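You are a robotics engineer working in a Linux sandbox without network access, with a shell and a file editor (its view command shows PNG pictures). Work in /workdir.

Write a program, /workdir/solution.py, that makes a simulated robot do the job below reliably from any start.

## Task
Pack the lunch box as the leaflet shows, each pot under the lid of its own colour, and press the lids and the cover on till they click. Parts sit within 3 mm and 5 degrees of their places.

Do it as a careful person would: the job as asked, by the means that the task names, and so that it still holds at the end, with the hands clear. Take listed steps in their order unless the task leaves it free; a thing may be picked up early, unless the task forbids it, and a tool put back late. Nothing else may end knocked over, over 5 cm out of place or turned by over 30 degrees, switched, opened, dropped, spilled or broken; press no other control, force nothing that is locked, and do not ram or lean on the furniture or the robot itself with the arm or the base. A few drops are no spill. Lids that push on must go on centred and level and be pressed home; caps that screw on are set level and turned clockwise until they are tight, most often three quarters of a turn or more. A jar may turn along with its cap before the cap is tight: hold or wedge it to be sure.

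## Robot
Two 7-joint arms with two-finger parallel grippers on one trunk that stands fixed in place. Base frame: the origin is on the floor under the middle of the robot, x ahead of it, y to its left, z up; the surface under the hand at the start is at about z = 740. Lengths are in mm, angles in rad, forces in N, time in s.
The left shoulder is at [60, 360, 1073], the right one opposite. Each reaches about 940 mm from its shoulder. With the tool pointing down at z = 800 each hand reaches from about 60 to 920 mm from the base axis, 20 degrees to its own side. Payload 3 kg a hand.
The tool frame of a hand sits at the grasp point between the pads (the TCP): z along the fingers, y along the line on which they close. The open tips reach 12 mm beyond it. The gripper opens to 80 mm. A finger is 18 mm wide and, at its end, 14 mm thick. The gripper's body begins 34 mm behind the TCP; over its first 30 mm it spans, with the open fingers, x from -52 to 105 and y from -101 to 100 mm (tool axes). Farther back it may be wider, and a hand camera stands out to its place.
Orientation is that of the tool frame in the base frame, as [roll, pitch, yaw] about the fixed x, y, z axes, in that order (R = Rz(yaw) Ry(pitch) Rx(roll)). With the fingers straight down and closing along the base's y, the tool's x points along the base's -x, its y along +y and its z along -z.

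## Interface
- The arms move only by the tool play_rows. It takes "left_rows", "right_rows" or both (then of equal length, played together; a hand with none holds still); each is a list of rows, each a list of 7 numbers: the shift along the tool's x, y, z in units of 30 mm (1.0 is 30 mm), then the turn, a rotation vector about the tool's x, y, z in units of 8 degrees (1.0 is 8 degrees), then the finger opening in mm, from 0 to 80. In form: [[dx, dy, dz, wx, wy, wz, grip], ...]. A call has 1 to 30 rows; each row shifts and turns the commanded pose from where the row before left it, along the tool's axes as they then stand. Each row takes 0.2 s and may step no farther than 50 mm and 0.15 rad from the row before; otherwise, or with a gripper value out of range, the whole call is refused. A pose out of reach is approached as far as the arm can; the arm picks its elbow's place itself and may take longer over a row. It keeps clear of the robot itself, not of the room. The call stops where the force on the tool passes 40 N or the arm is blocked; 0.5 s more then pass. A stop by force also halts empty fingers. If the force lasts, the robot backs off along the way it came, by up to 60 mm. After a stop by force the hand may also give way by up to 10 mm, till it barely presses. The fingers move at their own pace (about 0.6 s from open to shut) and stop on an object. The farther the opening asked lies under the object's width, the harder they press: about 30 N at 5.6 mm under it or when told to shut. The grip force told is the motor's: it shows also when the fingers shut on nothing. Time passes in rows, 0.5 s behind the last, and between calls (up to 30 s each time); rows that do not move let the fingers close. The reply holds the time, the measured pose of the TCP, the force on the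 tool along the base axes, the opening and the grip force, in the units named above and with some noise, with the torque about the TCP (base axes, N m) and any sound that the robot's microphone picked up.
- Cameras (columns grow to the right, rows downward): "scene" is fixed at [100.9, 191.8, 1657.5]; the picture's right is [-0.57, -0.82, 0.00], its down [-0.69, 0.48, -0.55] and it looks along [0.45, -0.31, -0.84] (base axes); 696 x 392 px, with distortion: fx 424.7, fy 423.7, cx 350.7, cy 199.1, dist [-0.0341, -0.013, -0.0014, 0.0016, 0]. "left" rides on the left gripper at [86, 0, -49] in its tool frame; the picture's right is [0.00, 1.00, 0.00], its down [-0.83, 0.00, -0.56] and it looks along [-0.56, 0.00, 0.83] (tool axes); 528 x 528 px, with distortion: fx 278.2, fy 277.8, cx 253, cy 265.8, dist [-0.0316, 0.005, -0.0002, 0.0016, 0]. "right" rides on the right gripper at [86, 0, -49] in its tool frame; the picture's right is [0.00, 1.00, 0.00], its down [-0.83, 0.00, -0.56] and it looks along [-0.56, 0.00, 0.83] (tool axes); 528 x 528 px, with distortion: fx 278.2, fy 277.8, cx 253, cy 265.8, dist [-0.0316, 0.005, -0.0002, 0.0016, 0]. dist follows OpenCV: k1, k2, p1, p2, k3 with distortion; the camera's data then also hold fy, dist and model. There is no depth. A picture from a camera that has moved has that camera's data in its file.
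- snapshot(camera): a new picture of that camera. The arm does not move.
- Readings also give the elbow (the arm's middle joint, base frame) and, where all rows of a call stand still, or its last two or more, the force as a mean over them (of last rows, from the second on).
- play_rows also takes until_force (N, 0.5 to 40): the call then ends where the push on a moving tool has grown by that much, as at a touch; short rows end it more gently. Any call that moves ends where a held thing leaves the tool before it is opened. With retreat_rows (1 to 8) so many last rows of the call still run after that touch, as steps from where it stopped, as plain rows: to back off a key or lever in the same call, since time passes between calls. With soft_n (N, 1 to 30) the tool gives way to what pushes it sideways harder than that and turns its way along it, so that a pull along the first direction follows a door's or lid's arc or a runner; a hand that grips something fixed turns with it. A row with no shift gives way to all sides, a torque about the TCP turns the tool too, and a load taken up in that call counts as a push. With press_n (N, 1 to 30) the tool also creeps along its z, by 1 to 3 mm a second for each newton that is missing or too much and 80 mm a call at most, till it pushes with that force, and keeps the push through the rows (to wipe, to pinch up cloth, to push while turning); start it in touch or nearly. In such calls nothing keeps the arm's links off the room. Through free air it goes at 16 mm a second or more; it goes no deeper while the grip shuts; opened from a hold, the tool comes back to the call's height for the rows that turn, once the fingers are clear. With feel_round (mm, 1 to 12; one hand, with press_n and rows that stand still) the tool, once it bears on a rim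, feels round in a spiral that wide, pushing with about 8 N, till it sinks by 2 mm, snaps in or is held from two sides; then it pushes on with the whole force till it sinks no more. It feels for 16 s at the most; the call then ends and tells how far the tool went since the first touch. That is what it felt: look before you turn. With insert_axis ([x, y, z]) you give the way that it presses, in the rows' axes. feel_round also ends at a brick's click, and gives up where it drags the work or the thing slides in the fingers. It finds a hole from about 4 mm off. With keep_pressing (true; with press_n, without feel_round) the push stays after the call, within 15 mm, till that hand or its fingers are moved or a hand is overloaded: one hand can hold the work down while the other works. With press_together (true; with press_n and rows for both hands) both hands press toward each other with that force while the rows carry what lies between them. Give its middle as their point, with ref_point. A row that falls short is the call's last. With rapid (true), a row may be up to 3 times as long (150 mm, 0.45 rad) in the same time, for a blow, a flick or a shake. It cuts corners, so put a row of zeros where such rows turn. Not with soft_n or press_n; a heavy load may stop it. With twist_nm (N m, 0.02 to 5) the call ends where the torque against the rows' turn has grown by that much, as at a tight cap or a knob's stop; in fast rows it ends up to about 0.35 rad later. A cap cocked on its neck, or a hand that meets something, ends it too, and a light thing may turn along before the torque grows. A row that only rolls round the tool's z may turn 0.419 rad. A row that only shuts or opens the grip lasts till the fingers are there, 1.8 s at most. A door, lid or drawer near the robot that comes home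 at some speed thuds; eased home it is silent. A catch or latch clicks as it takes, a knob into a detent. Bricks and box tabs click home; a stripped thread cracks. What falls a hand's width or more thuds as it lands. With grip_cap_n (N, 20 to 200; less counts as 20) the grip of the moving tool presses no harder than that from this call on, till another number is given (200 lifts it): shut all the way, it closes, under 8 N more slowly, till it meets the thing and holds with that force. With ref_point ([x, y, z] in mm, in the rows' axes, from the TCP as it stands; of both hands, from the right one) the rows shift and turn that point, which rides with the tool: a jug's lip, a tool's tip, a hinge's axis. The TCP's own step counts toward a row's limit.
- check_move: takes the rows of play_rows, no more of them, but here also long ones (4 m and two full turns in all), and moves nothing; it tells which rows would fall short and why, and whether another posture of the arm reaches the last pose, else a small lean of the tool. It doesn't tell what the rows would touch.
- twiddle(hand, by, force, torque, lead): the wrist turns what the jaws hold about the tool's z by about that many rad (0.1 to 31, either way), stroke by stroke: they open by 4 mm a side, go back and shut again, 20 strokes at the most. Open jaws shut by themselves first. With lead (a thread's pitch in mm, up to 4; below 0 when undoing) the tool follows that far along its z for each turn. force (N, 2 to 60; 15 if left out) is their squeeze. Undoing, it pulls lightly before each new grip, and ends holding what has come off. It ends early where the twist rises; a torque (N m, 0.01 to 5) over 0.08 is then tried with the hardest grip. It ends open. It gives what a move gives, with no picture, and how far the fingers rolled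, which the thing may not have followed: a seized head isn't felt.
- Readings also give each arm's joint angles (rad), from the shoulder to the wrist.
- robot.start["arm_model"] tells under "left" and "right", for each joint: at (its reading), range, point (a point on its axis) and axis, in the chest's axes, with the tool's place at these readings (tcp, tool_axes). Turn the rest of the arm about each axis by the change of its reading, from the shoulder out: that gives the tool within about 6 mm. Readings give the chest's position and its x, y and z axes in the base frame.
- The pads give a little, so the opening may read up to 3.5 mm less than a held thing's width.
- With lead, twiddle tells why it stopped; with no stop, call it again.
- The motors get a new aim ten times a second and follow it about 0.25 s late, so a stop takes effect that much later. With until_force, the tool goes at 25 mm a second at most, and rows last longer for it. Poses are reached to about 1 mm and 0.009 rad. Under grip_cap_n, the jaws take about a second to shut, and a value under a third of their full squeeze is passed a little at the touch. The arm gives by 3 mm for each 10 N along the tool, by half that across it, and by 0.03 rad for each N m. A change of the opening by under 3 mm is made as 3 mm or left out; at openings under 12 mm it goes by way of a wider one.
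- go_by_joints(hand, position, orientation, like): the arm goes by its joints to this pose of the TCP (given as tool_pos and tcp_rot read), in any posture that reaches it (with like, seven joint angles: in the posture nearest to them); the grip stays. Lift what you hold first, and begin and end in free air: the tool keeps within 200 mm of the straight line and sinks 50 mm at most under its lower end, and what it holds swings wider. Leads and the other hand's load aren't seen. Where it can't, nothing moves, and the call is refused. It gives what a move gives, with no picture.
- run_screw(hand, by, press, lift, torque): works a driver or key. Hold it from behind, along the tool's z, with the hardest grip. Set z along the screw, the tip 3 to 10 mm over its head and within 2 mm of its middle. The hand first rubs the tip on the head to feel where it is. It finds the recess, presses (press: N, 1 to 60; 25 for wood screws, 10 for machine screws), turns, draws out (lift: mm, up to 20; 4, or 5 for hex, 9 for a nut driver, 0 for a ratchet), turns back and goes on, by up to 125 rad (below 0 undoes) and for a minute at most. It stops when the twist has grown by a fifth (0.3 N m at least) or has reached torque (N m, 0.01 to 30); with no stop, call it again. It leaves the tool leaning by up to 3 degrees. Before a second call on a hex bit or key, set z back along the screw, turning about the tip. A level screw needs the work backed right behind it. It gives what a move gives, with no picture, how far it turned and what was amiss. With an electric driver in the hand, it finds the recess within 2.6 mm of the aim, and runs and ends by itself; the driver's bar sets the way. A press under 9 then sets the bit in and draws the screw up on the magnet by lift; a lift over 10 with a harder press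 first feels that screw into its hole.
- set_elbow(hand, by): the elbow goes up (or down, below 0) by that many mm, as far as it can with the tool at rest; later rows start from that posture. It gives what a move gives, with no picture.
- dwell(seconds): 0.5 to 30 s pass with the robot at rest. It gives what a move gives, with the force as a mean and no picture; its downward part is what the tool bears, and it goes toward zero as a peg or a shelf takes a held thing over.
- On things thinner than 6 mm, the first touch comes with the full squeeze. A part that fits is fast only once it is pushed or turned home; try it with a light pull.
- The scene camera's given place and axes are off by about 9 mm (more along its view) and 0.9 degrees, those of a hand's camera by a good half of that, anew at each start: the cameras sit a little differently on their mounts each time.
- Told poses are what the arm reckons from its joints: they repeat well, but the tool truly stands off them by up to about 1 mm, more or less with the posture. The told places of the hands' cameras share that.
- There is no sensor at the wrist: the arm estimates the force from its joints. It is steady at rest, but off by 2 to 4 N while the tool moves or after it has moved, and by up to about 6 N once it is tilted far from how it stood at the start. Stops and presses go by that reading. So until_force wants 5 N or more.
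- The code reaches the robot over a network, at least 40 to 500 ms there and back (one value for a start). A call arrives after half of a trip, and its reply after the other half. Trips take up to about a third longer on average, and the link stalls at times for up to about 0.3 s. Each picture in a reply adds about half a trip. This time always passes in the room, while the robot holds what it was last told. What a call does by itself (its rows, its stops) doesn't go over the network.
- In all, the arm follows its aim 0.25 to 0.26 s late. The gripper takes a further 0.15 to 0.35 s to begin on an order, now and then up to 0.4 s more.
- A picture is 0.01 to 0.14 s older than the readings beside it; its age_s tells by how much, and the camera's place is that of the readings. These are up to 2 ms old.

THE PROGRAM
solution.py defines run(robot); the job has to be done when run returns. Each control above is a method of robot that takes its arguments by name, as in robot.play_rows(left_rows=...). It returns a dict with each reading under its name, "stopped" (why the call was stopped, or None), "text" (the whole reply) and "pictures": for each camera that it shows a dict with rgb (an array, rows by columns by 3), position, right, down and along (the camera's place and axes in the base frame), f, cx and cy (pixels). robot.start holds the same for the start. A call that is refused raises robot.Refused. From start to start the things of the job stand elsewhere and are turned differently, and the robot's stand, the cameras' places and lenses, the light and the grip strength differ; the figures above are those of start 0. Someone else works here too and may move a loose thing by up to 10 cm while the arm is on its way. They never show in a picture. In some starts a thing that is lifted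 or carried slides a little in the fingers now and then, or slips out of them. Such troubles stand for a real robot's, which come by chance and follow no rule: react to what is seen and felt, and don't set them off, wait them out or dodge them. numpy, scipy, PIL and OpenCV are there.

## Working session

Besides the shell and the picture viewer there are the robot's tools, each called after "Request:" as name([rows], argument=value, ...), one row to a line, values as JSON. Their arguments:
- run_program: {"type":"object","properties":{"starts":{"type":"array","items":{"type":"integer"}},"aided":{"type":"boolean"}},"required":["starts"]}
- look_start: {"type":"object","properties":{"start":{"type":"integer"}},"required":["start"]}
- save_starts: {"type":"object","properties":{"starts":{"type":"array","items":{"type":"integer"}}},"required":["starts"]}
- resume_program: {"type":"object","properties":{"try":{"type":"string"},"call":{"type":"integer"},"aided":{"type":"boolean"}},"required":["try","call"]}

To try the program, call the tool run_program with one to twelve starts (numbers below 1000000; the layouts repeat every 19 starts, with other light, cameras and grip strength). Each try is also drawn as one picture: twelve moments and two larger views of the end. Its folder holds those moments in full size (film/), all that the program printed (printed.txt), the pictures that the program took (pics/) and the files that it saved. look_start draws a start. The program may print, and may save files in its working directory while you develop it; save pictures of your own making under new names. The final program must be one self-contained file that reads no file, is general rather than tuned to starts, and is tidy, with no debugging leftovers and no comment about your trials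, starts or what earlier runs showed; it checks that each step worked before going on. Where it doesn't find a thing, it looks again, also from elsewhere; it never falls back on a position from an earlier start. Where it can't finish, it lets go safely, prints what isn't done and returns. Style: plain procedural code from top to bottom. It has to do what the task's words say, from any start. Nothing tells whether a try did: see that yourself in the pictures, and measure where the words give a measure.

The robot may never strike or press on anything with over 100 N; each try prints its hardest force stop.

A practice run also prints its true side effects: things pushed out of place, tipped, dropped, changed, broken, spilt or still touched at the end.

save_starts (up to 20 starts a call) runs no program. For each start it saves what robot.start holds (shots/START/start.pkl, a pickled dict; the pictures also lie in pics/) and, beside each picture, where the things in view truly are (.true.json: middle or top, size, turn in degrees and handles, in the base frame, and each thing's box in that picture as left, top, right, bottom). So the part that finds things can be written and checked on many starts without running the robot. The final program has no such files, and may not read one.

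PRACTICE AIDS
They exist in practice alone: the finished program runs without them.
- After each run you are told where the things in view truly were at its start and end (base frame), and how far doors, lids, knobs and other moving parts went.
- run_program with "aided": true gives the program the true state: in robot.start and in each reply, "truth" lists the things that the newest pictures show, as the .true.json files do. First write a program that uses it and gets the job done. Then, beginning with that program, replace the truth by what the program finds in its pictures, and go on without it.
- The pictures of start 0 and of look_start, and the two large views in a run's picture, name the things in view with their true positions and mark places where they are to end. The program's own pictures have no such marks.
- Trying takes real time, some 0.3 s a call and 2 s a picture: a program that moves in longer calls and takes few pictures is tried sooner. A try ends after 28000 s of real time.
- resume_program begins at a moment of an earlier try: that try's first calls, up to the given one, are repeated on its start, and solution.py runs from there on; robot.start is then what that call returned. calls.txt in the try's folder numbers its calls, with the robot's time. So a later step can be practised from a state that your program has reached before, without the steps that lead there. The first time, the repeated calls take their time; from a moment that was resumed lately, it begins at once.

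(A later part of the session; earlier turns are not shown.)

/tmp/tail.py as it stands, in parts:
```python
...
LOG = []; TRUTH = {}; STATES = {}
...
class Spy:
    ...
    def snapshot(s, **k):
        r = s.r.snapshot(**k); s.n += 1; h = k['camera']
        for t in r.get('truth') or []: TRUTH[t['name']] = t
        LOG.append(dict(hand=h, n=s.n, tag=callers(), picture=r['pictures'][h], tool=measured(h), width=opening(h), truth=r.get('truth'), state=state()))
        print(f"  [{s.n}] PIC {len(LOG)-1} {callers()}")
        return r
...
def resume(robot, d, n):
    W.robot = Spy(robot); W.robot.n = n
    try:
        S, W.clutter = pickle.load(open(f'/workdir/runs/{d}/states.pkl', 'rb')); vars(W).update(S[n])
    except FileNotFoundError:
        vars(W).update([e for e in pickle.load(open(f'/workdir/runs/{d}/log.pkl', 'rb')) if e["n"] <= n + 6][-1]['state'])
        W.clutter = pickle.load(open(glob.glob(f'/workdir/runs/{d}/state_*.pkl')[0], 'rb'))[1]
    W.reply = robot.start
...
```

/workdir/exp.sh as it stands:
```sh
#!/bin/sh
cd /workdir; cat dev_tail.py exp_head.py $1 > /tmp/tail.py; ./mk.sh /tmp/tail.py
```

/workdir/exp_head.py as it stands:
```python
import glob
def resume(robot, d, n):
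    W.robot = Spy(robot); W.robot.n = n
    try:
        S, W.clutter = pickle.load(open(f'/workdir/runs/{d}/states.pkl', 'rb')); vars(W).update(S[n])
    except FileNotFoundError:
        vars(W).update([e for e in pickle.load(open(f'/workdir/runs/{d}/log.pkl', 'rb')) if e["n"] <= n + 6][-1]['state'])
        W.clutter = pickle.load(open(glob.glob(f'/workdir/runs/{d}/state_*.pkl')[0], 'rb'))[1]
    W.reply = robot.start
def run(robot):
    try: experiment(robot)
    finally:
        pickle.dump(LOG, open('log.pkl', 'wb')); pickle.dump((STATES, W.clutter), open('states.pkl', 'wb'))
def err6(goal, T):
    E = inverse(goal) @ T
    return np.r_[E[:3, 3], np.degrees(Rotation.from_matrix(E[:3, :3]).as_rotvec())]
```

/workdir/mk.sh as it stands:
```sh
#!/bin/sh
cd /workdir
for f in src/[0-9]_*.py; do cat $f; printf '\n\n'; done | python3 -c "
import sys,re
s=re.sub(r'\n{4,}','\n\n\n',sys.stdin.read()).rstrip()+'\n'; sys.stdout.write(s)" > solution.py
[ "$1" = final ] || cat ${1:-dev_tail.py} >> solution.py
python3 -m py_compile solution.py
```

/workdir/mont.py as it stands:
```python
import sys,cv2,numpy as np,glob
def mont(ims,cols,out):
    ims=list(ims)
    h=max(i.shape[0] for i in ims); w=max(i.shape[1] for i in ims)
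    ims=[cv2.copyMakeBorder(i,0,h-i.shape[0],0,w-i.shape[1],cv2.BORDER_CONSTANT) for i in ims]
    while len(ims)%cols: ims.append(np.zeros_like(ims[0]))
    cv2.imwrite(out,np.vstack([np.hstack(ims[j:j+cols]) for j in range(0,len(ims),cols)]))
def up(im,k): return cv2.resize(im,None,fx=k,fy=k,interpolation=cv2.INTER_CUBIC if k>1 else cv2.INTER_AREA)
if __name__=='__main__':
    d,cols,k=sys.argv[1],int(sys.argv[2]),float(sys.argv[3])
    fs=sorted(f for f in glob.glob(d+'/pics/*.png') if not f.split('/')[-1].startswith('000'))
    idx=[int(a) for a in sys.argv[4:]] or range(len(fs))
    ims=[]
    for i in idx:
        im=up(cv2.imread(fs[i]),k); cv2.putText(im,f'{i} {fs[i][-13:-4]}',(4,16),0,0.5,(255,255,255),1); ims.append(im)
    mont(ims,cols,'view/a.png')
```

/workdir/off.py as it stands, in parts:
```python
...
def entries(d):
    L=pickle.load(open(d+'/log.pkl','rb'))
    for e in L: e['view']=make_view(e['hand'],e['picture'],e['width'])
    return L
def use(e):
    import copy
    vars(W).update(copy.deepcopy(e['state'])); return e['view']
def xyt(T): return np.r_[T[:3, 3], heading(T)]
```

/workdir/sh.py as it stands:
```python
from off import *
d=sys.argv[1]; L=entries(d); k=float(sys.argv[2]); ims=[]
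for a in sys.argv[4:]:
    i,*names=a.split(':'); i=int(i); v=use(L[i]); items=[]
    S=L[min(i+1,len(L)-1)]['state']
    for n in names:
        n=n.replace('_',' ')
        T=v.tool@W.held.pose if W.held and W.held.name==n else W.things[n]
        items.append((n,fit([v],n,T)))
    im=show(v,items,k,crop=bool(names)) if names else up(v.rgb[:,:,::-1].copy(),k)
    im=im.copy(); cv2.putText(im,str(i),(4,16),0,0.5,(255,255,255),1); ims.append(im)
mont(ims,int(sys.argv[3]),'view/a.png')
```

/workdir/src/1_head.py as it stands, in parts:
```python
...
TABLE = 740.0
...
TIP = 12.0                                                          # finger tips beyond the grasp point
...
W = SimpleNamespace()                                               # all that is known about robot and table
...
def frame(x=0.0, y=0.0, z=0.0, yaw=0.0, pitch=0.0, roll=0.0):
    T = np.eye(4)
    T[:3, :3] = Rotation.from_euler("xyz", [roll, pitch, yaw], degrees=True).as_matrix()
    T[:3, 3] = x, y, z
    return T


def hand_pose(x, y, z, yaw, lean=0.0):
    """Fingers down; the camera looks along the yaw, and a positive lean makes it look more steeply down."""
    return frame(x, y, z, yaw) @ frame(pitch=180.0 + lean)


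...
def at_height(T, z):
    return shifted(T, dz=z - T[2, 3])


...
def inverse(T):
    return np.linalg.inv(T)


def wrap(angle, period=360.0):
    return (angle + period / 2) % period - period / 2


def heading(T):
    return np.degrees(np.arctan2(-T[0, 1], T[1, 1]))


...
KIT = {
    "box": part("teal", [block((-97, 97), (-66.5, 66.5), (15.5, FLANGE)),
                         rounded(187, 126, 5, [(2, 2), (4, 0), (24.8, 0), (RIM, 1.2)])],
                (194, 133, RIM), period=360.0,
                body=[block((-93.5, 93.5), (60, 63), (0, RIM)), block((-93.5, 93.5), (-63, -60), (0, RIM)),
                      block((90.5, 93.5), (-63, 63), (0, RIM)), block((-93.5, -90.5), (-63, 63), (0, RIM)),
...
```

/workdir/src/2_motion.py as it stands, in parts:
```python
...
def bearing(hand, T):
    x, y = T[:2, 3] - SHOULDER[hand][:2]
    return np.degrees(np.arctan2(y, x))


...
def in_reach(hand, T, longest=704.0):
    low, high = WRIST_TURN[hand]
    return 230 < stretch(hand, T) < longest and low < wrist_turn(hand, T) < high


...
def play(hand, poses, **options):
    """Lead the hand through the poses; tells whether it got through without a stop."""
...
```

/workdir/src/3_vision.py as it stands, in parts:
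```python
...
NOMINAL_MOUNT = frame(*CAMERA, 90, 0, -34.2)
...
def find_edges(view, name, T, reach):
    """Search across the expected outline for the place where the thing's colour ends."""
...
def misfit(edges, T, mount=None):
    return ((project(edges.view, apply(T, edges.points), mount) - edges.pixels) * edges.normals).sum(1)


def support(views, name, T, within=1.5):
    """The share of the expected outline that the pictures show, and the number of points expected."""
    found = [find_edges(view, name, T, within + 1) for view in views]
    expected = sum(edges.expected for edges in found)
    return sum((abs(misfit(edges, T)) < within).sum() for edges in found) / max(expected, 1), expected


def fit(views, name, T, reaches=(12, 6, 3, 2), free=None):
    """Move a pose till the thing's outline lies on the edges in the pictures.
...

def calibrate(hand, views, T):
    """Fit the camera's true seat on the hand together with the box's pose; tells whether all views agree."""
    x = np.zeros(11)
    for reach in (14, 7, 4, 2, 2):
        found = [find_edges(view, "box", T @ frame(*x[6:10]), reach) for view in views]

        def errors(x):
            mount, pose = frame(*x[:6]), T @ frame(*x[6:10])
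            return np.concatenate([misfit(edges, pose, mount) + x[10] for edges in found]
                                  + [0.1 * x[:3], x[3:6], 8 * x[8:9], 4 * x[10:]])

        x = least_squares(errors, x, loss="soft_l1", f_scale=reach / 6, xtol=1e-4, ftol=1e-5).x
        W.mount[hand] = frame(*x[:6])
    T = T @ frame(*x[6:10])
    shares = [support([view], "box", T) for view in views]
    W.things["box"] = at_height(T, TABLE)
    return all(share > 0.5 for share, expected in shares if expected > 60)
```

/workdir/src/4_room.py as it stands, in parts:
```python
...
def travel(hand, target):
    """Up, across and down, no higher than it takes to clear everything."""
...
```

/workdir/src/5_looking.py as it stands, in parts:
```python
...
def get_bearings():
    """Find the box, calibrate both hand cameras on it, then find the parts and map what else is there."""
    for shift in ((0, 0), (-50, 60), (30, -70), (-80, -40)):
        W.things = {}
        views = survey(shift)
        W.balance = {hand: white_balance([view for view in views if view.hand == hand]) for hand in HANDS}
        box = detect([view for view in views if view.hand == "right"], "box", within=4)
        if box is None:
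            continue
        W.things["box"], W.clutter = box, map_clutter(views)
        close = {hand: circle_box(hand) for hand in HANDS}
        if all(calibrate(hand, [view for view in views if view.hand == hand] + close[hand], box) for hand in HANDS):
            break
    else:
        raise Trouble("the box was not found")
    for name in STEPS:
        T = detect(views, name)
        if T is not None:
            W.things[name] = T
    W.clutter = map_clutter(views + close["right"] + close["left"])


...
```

Request:
resume_program(try="012_start8", call=314)

```text
start 8: the program ran to its end; ended at 671 s after 45 calls; force stops 0; side effects: none; picture: runs/013_start8/film.png
truly, at the start (base frame, mm): lunch box middle [568.0, -135.0, 753.0], turned 165.0 degrees; white divider middle [491.0, -364.0, 760.0], turned -101.0 degrees; orange divider middle [532.0, -372.0, 760.0], turned -101.0 degrees; red pot middle [568.0, 147.0, 761.0], turned -84.0 degrees; yellow pot middle [678.0, 6.0, 761.0], turned -124.0 degrees; green pot middle [478.0, 130.0, 761.0], turned 64.0 degrees; blue pot middle [679.0, 161.0, 761.0], turned -156.0 degrees; ice pack middle [752.0, -177.0, 757.0], turned 17.0 degrees; picnic spoon middle [606.0, -371.0, 746.0], turned -175.0 degrees; red lid middle [563.0, 22.0, 746.0], turned 162.0 degrees; yellow lid middle [767.0, -54.0, 746.0], turned 22.0 degrees; green lid middle [334.0, -19.0, 746.0], turned -177.0 degrees; blue lid middle [806.0, 159.0, 746.0], turned 38.0 degrees; lunch box cover middle [732.0, -358.0, 768.0], turned -90.0 degrees; grinding cone middle [530.0, 285.0, 753.0], turned -90.0 degrees; dome nut middle [592.0, 285.0, 751.0], turned -90.0 degrees
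truly, at the end (base frame, mm): lunch box middle [568.0, -134.0, 753.0], turned 165.0 degrees; white divider middle [594.0, -141.0, 760.0], turned 165.0 degrees; orange divider middle [594.0, -141.0, 760.0], turned -105.0 degrees; red pot middle [618.0, -180.0, 765.0], turned 180.0 degrees; yellow pot middle [555.0, -161.0, 765.0], turned -172.0 degrees; green pot middle [634.0, -119.0, 765.0], turned 4.0 degrees; blue pot middle [570.0, -104.0, 765.0], turned -158.0 degrees; ice pack middle [752.0, -177.0, 757.0], turned 17.0 degrees; picnic spoon middle [606.0, -371.0, 746.0], turned -175.0 degrees; red lid middle [618.0, -180.0, 783.0], turned -34.0 degrees; yellow lid middle [767.0, -54.0, 746.0], turned 22.0 degrees; green lid middle [334.0, -19.0, 746.0], turned -177.0 degrees; blue lid middle [806.0, 159.0, 746.0], turned 38.0 degrees; lunch box cover middle [732.0, -358.0, 768.0], turned -90.0 degrees; slotted block middle [511.0, -368.0, 746.0], turned -101.0 degrees; leaflet middle [929.0, -126.0, 873.0], turned -89.0 degrees
.8 42.8
E lid z 38.4 aim 36.8 [-0.4  0.6  2.7] 54.8 [] 
  [338] experiment r n=3 pos [ 616.5 -180.4  791.6] F [-0.7  0.7  4.8] w 54.8 42.6
E lid z 38.2 aim 36.3 [-0.7  0.7  4.8] 54.8 [] 
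  [339] experiment r n=3 pos [ 616.6 -180.4  791.7] F [-0.7  0.7  4.5] w 54.8 42.8
E lid z 38.3 aim 35.8 [-0.7  0.7  4.5] 54.8 [] 
  [340] experiment r n=3 pos [ 616.3 -180.6  791.5] F [-0.5  1.5  6.5] w 54.8 42.6
E lid z 38.1 aim 35.3 [-0.5  1.5  6.5] 54.8 [] 
  [341] experiment r n=3 pos [ 616.7 -180.5  791.2] F [-1.   0.4  7. ] w 54.8 42.9
E lid z 37.8 aim 34.8 [-1.   0.4  7. ] 54.8 [] 
  [342] experiment r n=3 pos [ 616.7 -180.5  791.2] F [-0.6  1.9  8.9] w 54.8 42.4
E lid z 37.8 aim 34.3 [-0.6  1.9  8.9] 54.8 [] 
  [343] experiment r n=3 pos [ 616.6 -180.6  791.2] F [-0.6  1.5  9.2] w 54.8 43.2
E lid z 37.8 aim 33.8 [-0.6  1.5  9.2] 54.8 [] 
  [344] experiment r n=3 pos [ 617.1 -180.4  791.1] F [-2.  -0.1 11.5] w 54.8 43.2
E lid z 37.7 aim 33.3 [-2.  -0.1 11.5] 54.8 [] 
  [345] experiment r n=3 pos [ 617.1 -180.4  791.3] F [-1.1  0.3 11.3] w 54.8 42.4
E lid z 37.9 aim 32.8 [-1.1  0.3 11.3] 54.8 [] 
  [346] experiment r n=3 pos [ 617.1 -180.1  791.2] F [-0.1  0.  13.3] w 54.8 43.3
E lid z 37.8 aim 32.3 [-0.1  0.  13.3] 54.8 [] 
  [347] experiment r n=3 pos [ 617.  -180.   791.2] F [-0.3  0.2 13.5] w 54.8 42.8
E lid z 37.8 aim 31.8 [-0.3  0.2 13.5] 54.8 [] 
  [348] experiment r n=3 pos [ 616.9 -179.9  791.2] F [-0.4  0.3 13.4] w 54.8 42.9
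E lid z 37.8 aim 31.3 [-0.4  0.3 13.4] 54.8 [] 
  [349] experiment r n=3 pos [ 617.1 -179.9  791.1] F [-1.6  0.4 15.7] w 54.8 42.7
E lid z 37.7 aim 30.8 [-1.6  0.4 15.7] 54.8 [] 
  [350] PIC 1 experiment
  [351] experiment>let_go>set_grip r n=3 pos [ 617.2 -180.2  791.6] F [-0.3  0.8 -0.6] w 60.8 0.1
  [352] let_go>rise>move r n=5 pos [ 615.8 -180.6  800.7] F [-0.6  1.9 -0.7] w 60.8 0.1
  [353] PIC 2 experiment
  [354] experiment>press>move r n=2 pos [ 617.8 -179.7  809.2] F [-0.7  1.3 -0.8] w 60.8 0.1
  [355] experiment>press>set_grip r n=3 pos [ 617.9 -179.4  809.2] F [-0.7  1.1 -0.5] w 0.0 33.7
  [356] experiment>press>lower r n=28 pos [ 619.1 -178.8  801.5] F [-1.1  1.   2.2] w 0.0 33.5 heard: snap stopped in row 23 (right hand): the force on the tool changed by as much as was asked; the commanded pose now 
red lid pressed to 49.8
  [357] press>rise>move r n=3 pos [ 617.8 -179.6  815.6] F [-0.3  1.1 -1.3] w 0.0 33.6
  [358] experiment>rise>move r n=5 pos [ 617.8 -179.3  845.5] F [ 1.   0.9 -1.5] w 0.0 33.0
  [359] PIC 3 experiment
```

```bash
cd /workdir; d=$(ls -d runs/* | tail -1); grep -E '^(E|HOLD|SPOT)' $d/printed.txt | tr -s ' '; python3 sh.py $d 1 3 1 2 3
```

```text
HOLD red lid [-0.01 -0.01 0. -0. ] 0.95/113
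SPOT box True 0.93/165 change [ 0.27 0.65 -0. -0.19] err None
E lid z 44.1 aim 43.3 [-0.2 0.1 0.3] 54.8 [] ['stopped', 'text', 't', 'pictures']
E lid z 43.8 aim 42.8 [0.1 0.1 1.6] 54.8 [] 
E lid z 43.8 aim 42.3 [0. 0.2 1.7] 54.8 [] 
E lid z 41.7 aim 41.8 [-0.3 0. -0.4] 54.8 [] 
E lid z 41.9 aim 41.3 [-0.3 0.1 -0.4] 54.8 [] 
E lid z 40.8 aim 40.8 [-0.5 0.2 -0.2] 54.8 [] 
E lid z 40.8 aim 40.3 [-0.4 0.3 -0.3] 54.8 [] 
E lid z 39.8 aim 39.8 [-0.4 0.5 -0.4] 54.8 [] 
E lid z 39.9 aim 39.3 [-0.6 0.4 -0.5] 54.8 [] 
E lid z 38.6 aim 38.8 [-0.4 0.7 -0.2] 54.8 [] 
E lid z 38.6 aim 38.3 [-0.3 0.7 -0.2] 54.8 [] 
E lid z 38.4 aim 37.8 [-0.2 0.7 2.2] 54.8 [] 
E lid z 38.4 aim 37.3 [-0.3 0.7 2.4] 54.8 [] 
E lid z 38.4 aim 36.8 [-0.4 0.6 2.7] 54.8 [] 
E lid z 38.2 aim 36.3 [-0.7 0.7 4.8] 54.8 [] 
E lid z 38.3 aim 35.8 [-0.7 0.7 4.5] 54.8 [] 
E lid z 38.1 aim 35.3 [-0.5 1.5 6.5] 54.8 [] 
E lid z 37.8 aim 34.8 [-1. 0.4 7. ] 54.8 [] 
E lid z 37.8 aim 34.3 [-0.6 1.9 8.9] 54.8 [] 
E lid z 37.8 aim 33.8 [-0.6 1.5 9.2] 54.8 [] 
E lid z 37.7 aim 33.3 [-2. -0.1 11.5] 54.8 [] 
E lid z 37.9 aim 32.8 [-1.1 0.3 11.3] 54.8 [] 
E lid z 37.8 aim 32.3 [-0.1 0. 13.3] 54.8 [] 
E lid z 37.8 aim 31.8 [-0.3 0.2 13.5] 54.8 [] 
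E lid z 37.8 aim 31.3 [-0.4 0.3 13.4] 54.8 [] 
E lid z 37.7 aim 30.8 [-1.6 0.4 15.7] 54.8 [] 
```

```bash
cd /workdir; grep -E 'PIC 37' runs/012_start8/printed.txt
n=$(grep 'PIC 37' runs/012_start8/printed.txt | sed 's/.*\[\([0-9]*\)\].*/\1/')
cat > e1.py <<E
def experiment(robot):
    resume(robot,'012_start8',$n+1); h='right'
    for name,dz in (('box',75),('red lid',45),('yellow pot',25),('green pot',25),('spoon',55),('cover',25),('white divider',30),('ice pack',40)):
        T=W.things[name]
        for turn in (-90,0,90,180):
            yaw=bearing(h,T)+turn
            if KIT[name].period: yaw=heading(T)+90*round((yaw-heading(T))/90)
            P=hand_pose(*T[:2,3],T[2,3]+KIT[name].size[2]+TIP+dz,yaw)
            if not in_reach(h,P,712) or (name=='ice pack' and turn==180): continue
            travel(h,P); play(h,[P]*2); snapshot(h); LOG[-1]['tag']=name
E
./exp.sh e1.py; echo $((n+1))
```

```text
  [136] PIC 37 get_bearings>circle_box
137
```

Request:
resume_program(try="012_start8", call=137)

```text
start 8: the program ran to its end; ended at 541 s after 156 calls; force stops 0; side effects: none; picture: runs/014_start8/film.png
truly, at the start (base frame, mm): lunch box middle [568.0, -135.0, 753.0], turned 165.0 degrees; white divider middle [491.0, -364.0, 760.0], turned -101.0 degrees; orange divider middle [532.0, -372.0, 760.0], turned -101.0 degrees; red pot middle [568.0, 147.0, 761.0], turned -84.0 degrees; yellow pot middle [678.0, 6.0, 761.0], turned -124.0 degrees; green pot middle [478.0, 130.0, 761.0], turned 64.0 degrees; blue pot middle [679.0, 161.0, 761.0], turned -156.0 degrees; ice pack middle [752.0, -177.0, 757.0], turned 17.0 degrees; picnic spoon middle [606.0, -371.0, 746.0], turned -175.0 degrees; red lid middle [563.0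, 22.0, 746.0], turned 162.0 degrees; yellow lid middle [767.0, -54.0, 746.0], turned 22.0 degrees; green lid middle [334.0, -19.0, 746.0], turned -177.0 degrees; blue lid middle [806.0, 159.0, 746.0], turned 38.0 degrees; lunch box cover middle [732.0, -358.0, 768.0], turned -90.0 degrees; grinding cone middle [530.0, 285.0, 753.0], turned -90.0 degrees; dome nut middle [592.0, 285.0, 751.0], turned -90.0 degrees
truly, at the end (base frame, mm): lunch box middle [568.0, -135.0, 753.0], turned 165.0 degrees; white divider middle [491.0, -364.0, 760.0], turned -101.0 degrees; orange divider middle [532.0, -372.0, 760.0], turned -101.0 degrees; red pot middle [568.0, 147.0, 761.0], turned -84.0 degrees; yellow pot middle [644.0, -40.0, 761.0], turned -123.0 degrees; green pot middle [478.0, 130.0, 761.0], turned 64.0 degrees; blue pot middle [679.0, 161.0, 761.0], turned -156.0 degrees; ice pack middle [752.0, -177.0, 757.0], turned 17.0 degrees; picnic spoon middle [606.0, -371.0, 746.0], turned -175.0 degrees; red lid middle [563.0, 22.0, 746.0], turned 162.0 degrees; yellow lid middle [767.0, -54.0, 746.0], turned 22.0 degrees; green lid middle [334.0, -19.0, 746.0], turned -177.0 degrees; blue lid middle [806.0, 159.0, 746.0], turned 38.0 degrees; lunch box cover middle [732.0, -358.0, 768.0], turned -90.0 degrees; leaflet middle [929.0, -126.0, 873.0], turned -89.0 degrees; thumb nut middle [530.0, 410.0, 746.0], turned -90.0 degrees
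817.9] F [ 0.3  1.3 -0.4] w 79.9 0.1
  [262] PIC 23 experiment
  [263] experiment>travel>move r n=2 pos [ 491.5 -362.7  817.9] F [ 0.2  1.2 -0.4] w 79.9 0.2
  [264] experiment>travel>move r n=13 pos [ 491.6 -362.8  818.1] F [-1.5  0.5 -0.5] w 79.9 0.1
  [265] experiment>travel>move r n=2 pos [ 491.6 -362.9  818.2] F [-1.5  0.5 -0.4] w 79.9 0.1
  [266] experiment r n=2 pos [ 491.6 -362.8  818.2] F [-1.6  0.4 -0.4] w 79.9 0.0
  [267] PIC 24 experiment
  [268] experiment>travel>move r n=2 pos [ 491.6 -362.8  818.1] F [-1.5  0.5 -0.4] w 79.9 0.2
  [269] experiment>travel>move r n=13 pos [ 491.  -362.   818.7] F [-0.6  1.6 -0.3] w 79.9 0.0
  [270] experiment>travel>move r n=2 pos [ 491.  -362.2  818.7] F [-0.6  1.5 -0.3] w 79.9 0.0
  [271] experiment r n=2 pos [ 491.  -362.2  818.7] F [-0.7  1.5 -0.4] w 79.9 0.0
  [272] PIC 25 experiment
  [273] experiment>travel>move r n=2 pos [ 491.  -362.2  818.7] F [-0.7  1.6 -0.4] w 79.9 0.1
  [274] experiment>travel>move r n=13 pos [ 491.3 -362.5  818.3] F [ 0.6  1.8 -1. ] w 79.9 0.1
  [275] experiment>travel>move r n=2 pos [ 491.3 -362.5  818.2] F [ 0.5  1.6 -0.9] w 79.9 0.1
  [276] experiment r n=2 pos [ 491.3 -362.5  818.2] F [ 0.6  1.7 -1. ] w 79.9 0.1
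  [277] PIC 26 experiment
  [278] experiment>travel>move r n=7 pos [ 491.1 -362.8  978.3] F [-0.3  1.4 -0.7] w 79.9 0.1
  [279] experiment>travel>move r n=30 pos [ 743.6 -181.8  978.2] F [-0.3  1.2  0.5] w 79.9 0.1
  [280] experiment>travel>move r n=2 pos [ 752.2 -176.9  978.2] F [ 0.1  1.  -1.6] w 79.9 0.1
  [281] experiment>travel>move r n=7 pos [ 752.6 -176.5  827. ] F [-0.4  0.3 -1. ] w 79.9 0.0
  [282] experiment r n=2 pos [ 752.5 -176.3  827.1] F [-0.3  0.2 -0.9] w 79.9 0.1
  [283] PIC 27 experiment
  [284] experiment>travel>move r n=7 pos [ 751.8 -176.2  978.8] F [-0.1  0.4 -0.2] w 79.9 0.1
  [285] experiment>travel>move r n=13 pos [ 752.7 -176.4  979. ] F [-0.1  1.6  0.2] w 79.9 0.1
  [286] experiment>travel>move r n=7 pos [ 752.3 -176.6  826.4] F [-0.3  2.   0.2] w 79.9 0.1
  [287] experiment r n=2 pos [ 752.3 -176.5  826.7] F [-0.1  2.   0.2] w 79.9 0.2
  [288] PIC 28 experiment
  [289] experiment>travel>move r n=7 pos [ 752.4 -175.9  978.2] F [0.  0.5 0.8] w 79.9 0.1
  [290] experiment>travel>move r n=13 pos [ 752.4 -176.4  979.2] F [-0.6  2.   0.6] w 79.9 0.0
  [291] experiment>travel>move r n=7 pos [ 752.7 -176.4  827.1] F [-0.6  0.7 -0.1] w 79.9 0.1
  [292] experiment r n=2 pos [ 752.7 -176.3  827.2] F [-0.6  0.7  0. ] w 79.9 0.0
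  [293] PIC 29 experiment
```

```bash
cd /workdir; d=$(ls -d runs/* | tail -1); grep -c stopped $d/printed.txt
cat > t9.py <<'E'
from off import *
L=entries(sys.argv[1])
for name in dict.fromkeys(e['tag'] for e in L):
    E=[e for e in L if e['tag']==name]; use(E[0]); V=[e['view'] for e in E]
    T=fit(V,name,W.things[name]); T3=fit(V,name,T,(3,2),free=('x','y','z','yaw') if KIT[name].period else ('x','y','z'))
    print(name,xyt(T),'dz %.2f'%(T3-T)[2,3])
    for v in V:
        S=fit([v],name,T); print('   ',(frame(yaw=-heading(v.tool))@np.r_[(S-T)[:3,3],0])[:2],'%.2f'%wrap(heading(S)-heading(T)),'%.2f/%d'%support([v],name,S))
E
python3 t9.py $d
```

```text
0
box [ 567.72 -133.93  740.    164.76] dz -0.93
    [-0.22  0.15] -0.01 0.97/365
    [-0.27  0.14] 0.06 0.97/360
    [-0.31 -0.09] -0.08 0.97/369
red lid [562.17  23.29 740.    90.05] dz -0.75
    [-0.43  0.03] 0.00 1.00/110
    [-0.7  -0.07] 0.00 0.97/110
    [-0.4   0.05] 0.00 0.97/109
    [-0.56  0.07] 0.00 0.97/109
yellow pot [681.54   8.36 740.    92.16] dz -1.44
    [0. 0.] 0.00 0.00/124
    [-0.32  1.27] 0.00 0.05/122
    [0. 0.] 0.00 0.00/124
    [0. 0.] 0.00 0.01/125
green pot [476.8  130.56 740.    89.6 ] dz -1.04
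    [-1.21  0.14] 0.00 0.89/124
    [-0.58  0.03] 0.00 0.89/124
    [-0.66 -0.17] 0.00 0.81/124
    [-1.15 -0.26] 0.00 0.68/124
spoon [ 605.65 -370.16  740.    -84.6 ] dz -0.56
    [-0.6  -0.09] -0.10 0.97/128
    [-0.64  0.14] -0.46 0.97/142
    [-0.11 -0.05] -0.08 0.98/125
    [-0.24 -0.1 ] 0.24 0.90/142
cover [ 731.73 -357.22  740.     89.87] dz -0.83
    [-0.42  0.06] 0.13 1.00/107
    [-0.96 -0.15] 0.23 0.92/127
    [-0.42  0.06] 0.07 0.99/106
    [-0.63  0.16] 0.16 0.98/127
white divider [ 490.33 -363.25  744.     79.04] dz -1.08
    [ 0.24 -0.03] -0.04 1.00/163
    [-1.54 -0.94] 0.03 0.91/203
    [-0.17 -0.03] 0.01 0.98/166
    [-0.44 -0.07] 0.02 0.47/202
ice pack [ 751.5  -175.61  740.    106.7 ] dz -0.93
    [ 1.64 -0.02] -0.06 0.81/195
    [-0.77 -0.14] -0.17 0.71/214
    [ 0.37 -0.12] -0.11 0.80/196
```

```bash
cd /workdir; python3 - <<'E'
s=open('src/3_vision.py').read()
a=s.index('def calibrate(')
s=s[:a]+'''def calibrate(hand, far, close, T):
    """Fit the camera's true seat on the hand together with the box's pose; tells whether the close views agree."""
    x = np.zeros(11)
    for reach in (14, 7, 4, 2, 2):
        found = [find_edges(view, "box", T @ frame(*x[6:10]), reach) for view in far + close]

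        def errors(x):
            mount, pose = frame(*x[:6]), T @ frame(*x[6:10])
            return np.concatenate([misfit(edges, pose, mount) + x[10] for edges in found]
                                  + [0.1 * x[:3], x[3:6], 8 * x[8:9], 4 * x[10:]])

        x = least_squares(errors, x, loss="soft_l1", f_scale=reach / 6, xtol=1e-4, ftol=1e-5).x
        W.mount[hand] = frame(*x[:6])
    # What the arm errs in height is put down to the camera, so that the table keeps its height.
    W.mount[hand] = inverse(NOMINAL_MOUNT) @ frame(z=x[8]) @ NOMINAL_MOUNT @ W.mount[hand]
    W.things["box"] = at_height(T @ frame(*x[6:10]), TABLE)
    return all(support([view], "box", W.things["box"])[0] > 0.6 for view in close)
'''
open('src/3_vision.py','w').write(s)
s=open('src/5_looking.py').read()
s=s.replace("if view.hand == hand] + close[hand], box)","if view.hand == hand], close[hand], box)")
open('src/5_looking.py','w').write(s)
E
cat > t9.py <<'E'
from off import *
L=entries('runs/012_start8')
for a,b in ((0,19),(19,38)):
    use(L[a+7]); V=[e['view'] for e in L[a:b]]; box=W.things['box']; h='right'
    vs=[v for v in V if v.hand==h]; print(calibrate(h,vs[:-6],vs[-6:],box)); M=W.mount[h].copy()
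    print(M[:3,3],Rotation.from_matrix(M[:3,:3]).as_euler('xyz',degrees=True))
    L2=entries('runs/014_start8')
    for name in dict.fromkeys(e['tag'] for e in L2):
        if name=='yellow pot': continue
        E=[e for e in L2 if e['tag']==name]; use(E[0]); V=[e['view'] for e in E]; W.mount[h]=M
        T=fit(V,name,W.things[name]); T3=fit(V,name,T,(3,2),free=('x','y','z','yaw') if KIT[name].period else ('x','y','z'))
        print(name,xyt(T),'dz %.2f'%(T3-T)[2,3],end=' ')
        for v in V:
            S=fit([v],name,T); print((frame(yaw=-heading(v.tool))@np.r_[(S-T)[:3,3],0])[:2],'%.2f'%support([v],name,S)[0],end=' ')
        print()
E
python3 t9.py; python3 sh.py runs/014_start8 2 4 27:ice_pack 28:ice_pack 24:white_divider 26:white_divider 15:spoon 16:spoon 19:cover 20:cover
```

```text
True
[-0.18 -0.46 -4.14] [-0.16  0.17 -0.09]
box [ 567.71 -133.91  740.    164.75] dz -0.72 [-0.19  0.14] 0.99 [-0.19  0.16] 0.97 [-0.32 -0.08] 0.98 
red lid [562.16  23.28 740.    90.05] dz -0.48 [-0.26  0.  ] 1.00 [-0.49 -0.1 ] 0.99 [-0.2   0.01] 0.99 [-0.38  0.03] 0.96 
green pot [476.79 130.61 740.    89.6 ] dz -0.75 [-0.93  0.05] 0.87 [-0.38 -0.02] 0.86 [-0.45 -0.16] 0.83 [-0.88 -0.28] 0.69 
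spoon [ 605.6  -370.13  740.    -84.61] dz -0.30 [-0.22 -0.07] 0.99 [-0.41  0.07] 0.98 [-0.06 -0.13] 0.98 [-0.1  -0.03] 0.89 
cover [ 731.73 -357.19  740.     89.95] dz -0.56 [-0.25  0.02] 1.00 [-0.71  0.13] 1.00 [-0.23  0.02] 0.97 [-0.4   0.09] 0.98 
white divider [ 490.33 -363.17  744.     79.08] dz -0.79 [ 0.35 -0.06] 1.00 [-1.29  0.77] 0.93 [ 0.5  -0.09] 0.99 [ 0.28 -0.06] 0.26 
ice pack [ 751.48 -175.59  740.    106.73] dz -0.64 [ 1.84 -0.04] 0.81 [-0.62 -0.2 ] 0.74 [ 0.51 -0.17] 0.80 
True
[-0.09 -0.19 -4.36] [-0.15  0.15 -0.11]
box [ 567.75 -133.85  740.    164.72] dz -0.27 [-0.09  0.07] 0.99 [0.08 0.24] 0.99 [-0.13 -0.04] 0.99 
red lid [562.17  23.24 740.    90.05] dz -0.08 [-0.01  0.06] 1.00 [-0.18 -0.03] 0.99 [0.1  0.04] 0.97 [-0.11  0.04] 0.97 
green pot [476.74 130.72 740.    89.6 ] dz -0.37 [-0.51  0.07] 0.89 [-0.09 -0.1 ] 0.84 [-0.21 -0.04] 0.81 [-0.48 -0.21] 0.65 
spoon [ 605.53 -370.11  740.    -84.66] dz 0.10 [0.04 0.02] 1.00 [-0.07  0.04] 0.98 [ 0.12 -0.16] 0.98 [0.12 0.06] 0.90 
cover [ 731.7  -357.2   740.     89.92] dz -0.16 [0.03 0.09] 1.00 [-0.34  0.09] 1.00 [0.03 0.03] 0.96 [-0.08  0.07] 0.98 
white divider [ 490.35 -363.16  744.     79.05] dz -0.43 [ 0.53 -0.04] 1.00 [-0.97  0.63] 0.92 [ 0.63 -0.03] 0.99 [-0.33  0.02] 0.46 
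ice pack [ 751.49 -175.61  740.    106.68] dz -0.27 [ 1.95 -0.01] 0.81 [-0.31 -0.14] 0.74 [ 0.89 -0.13] 0.79 
```

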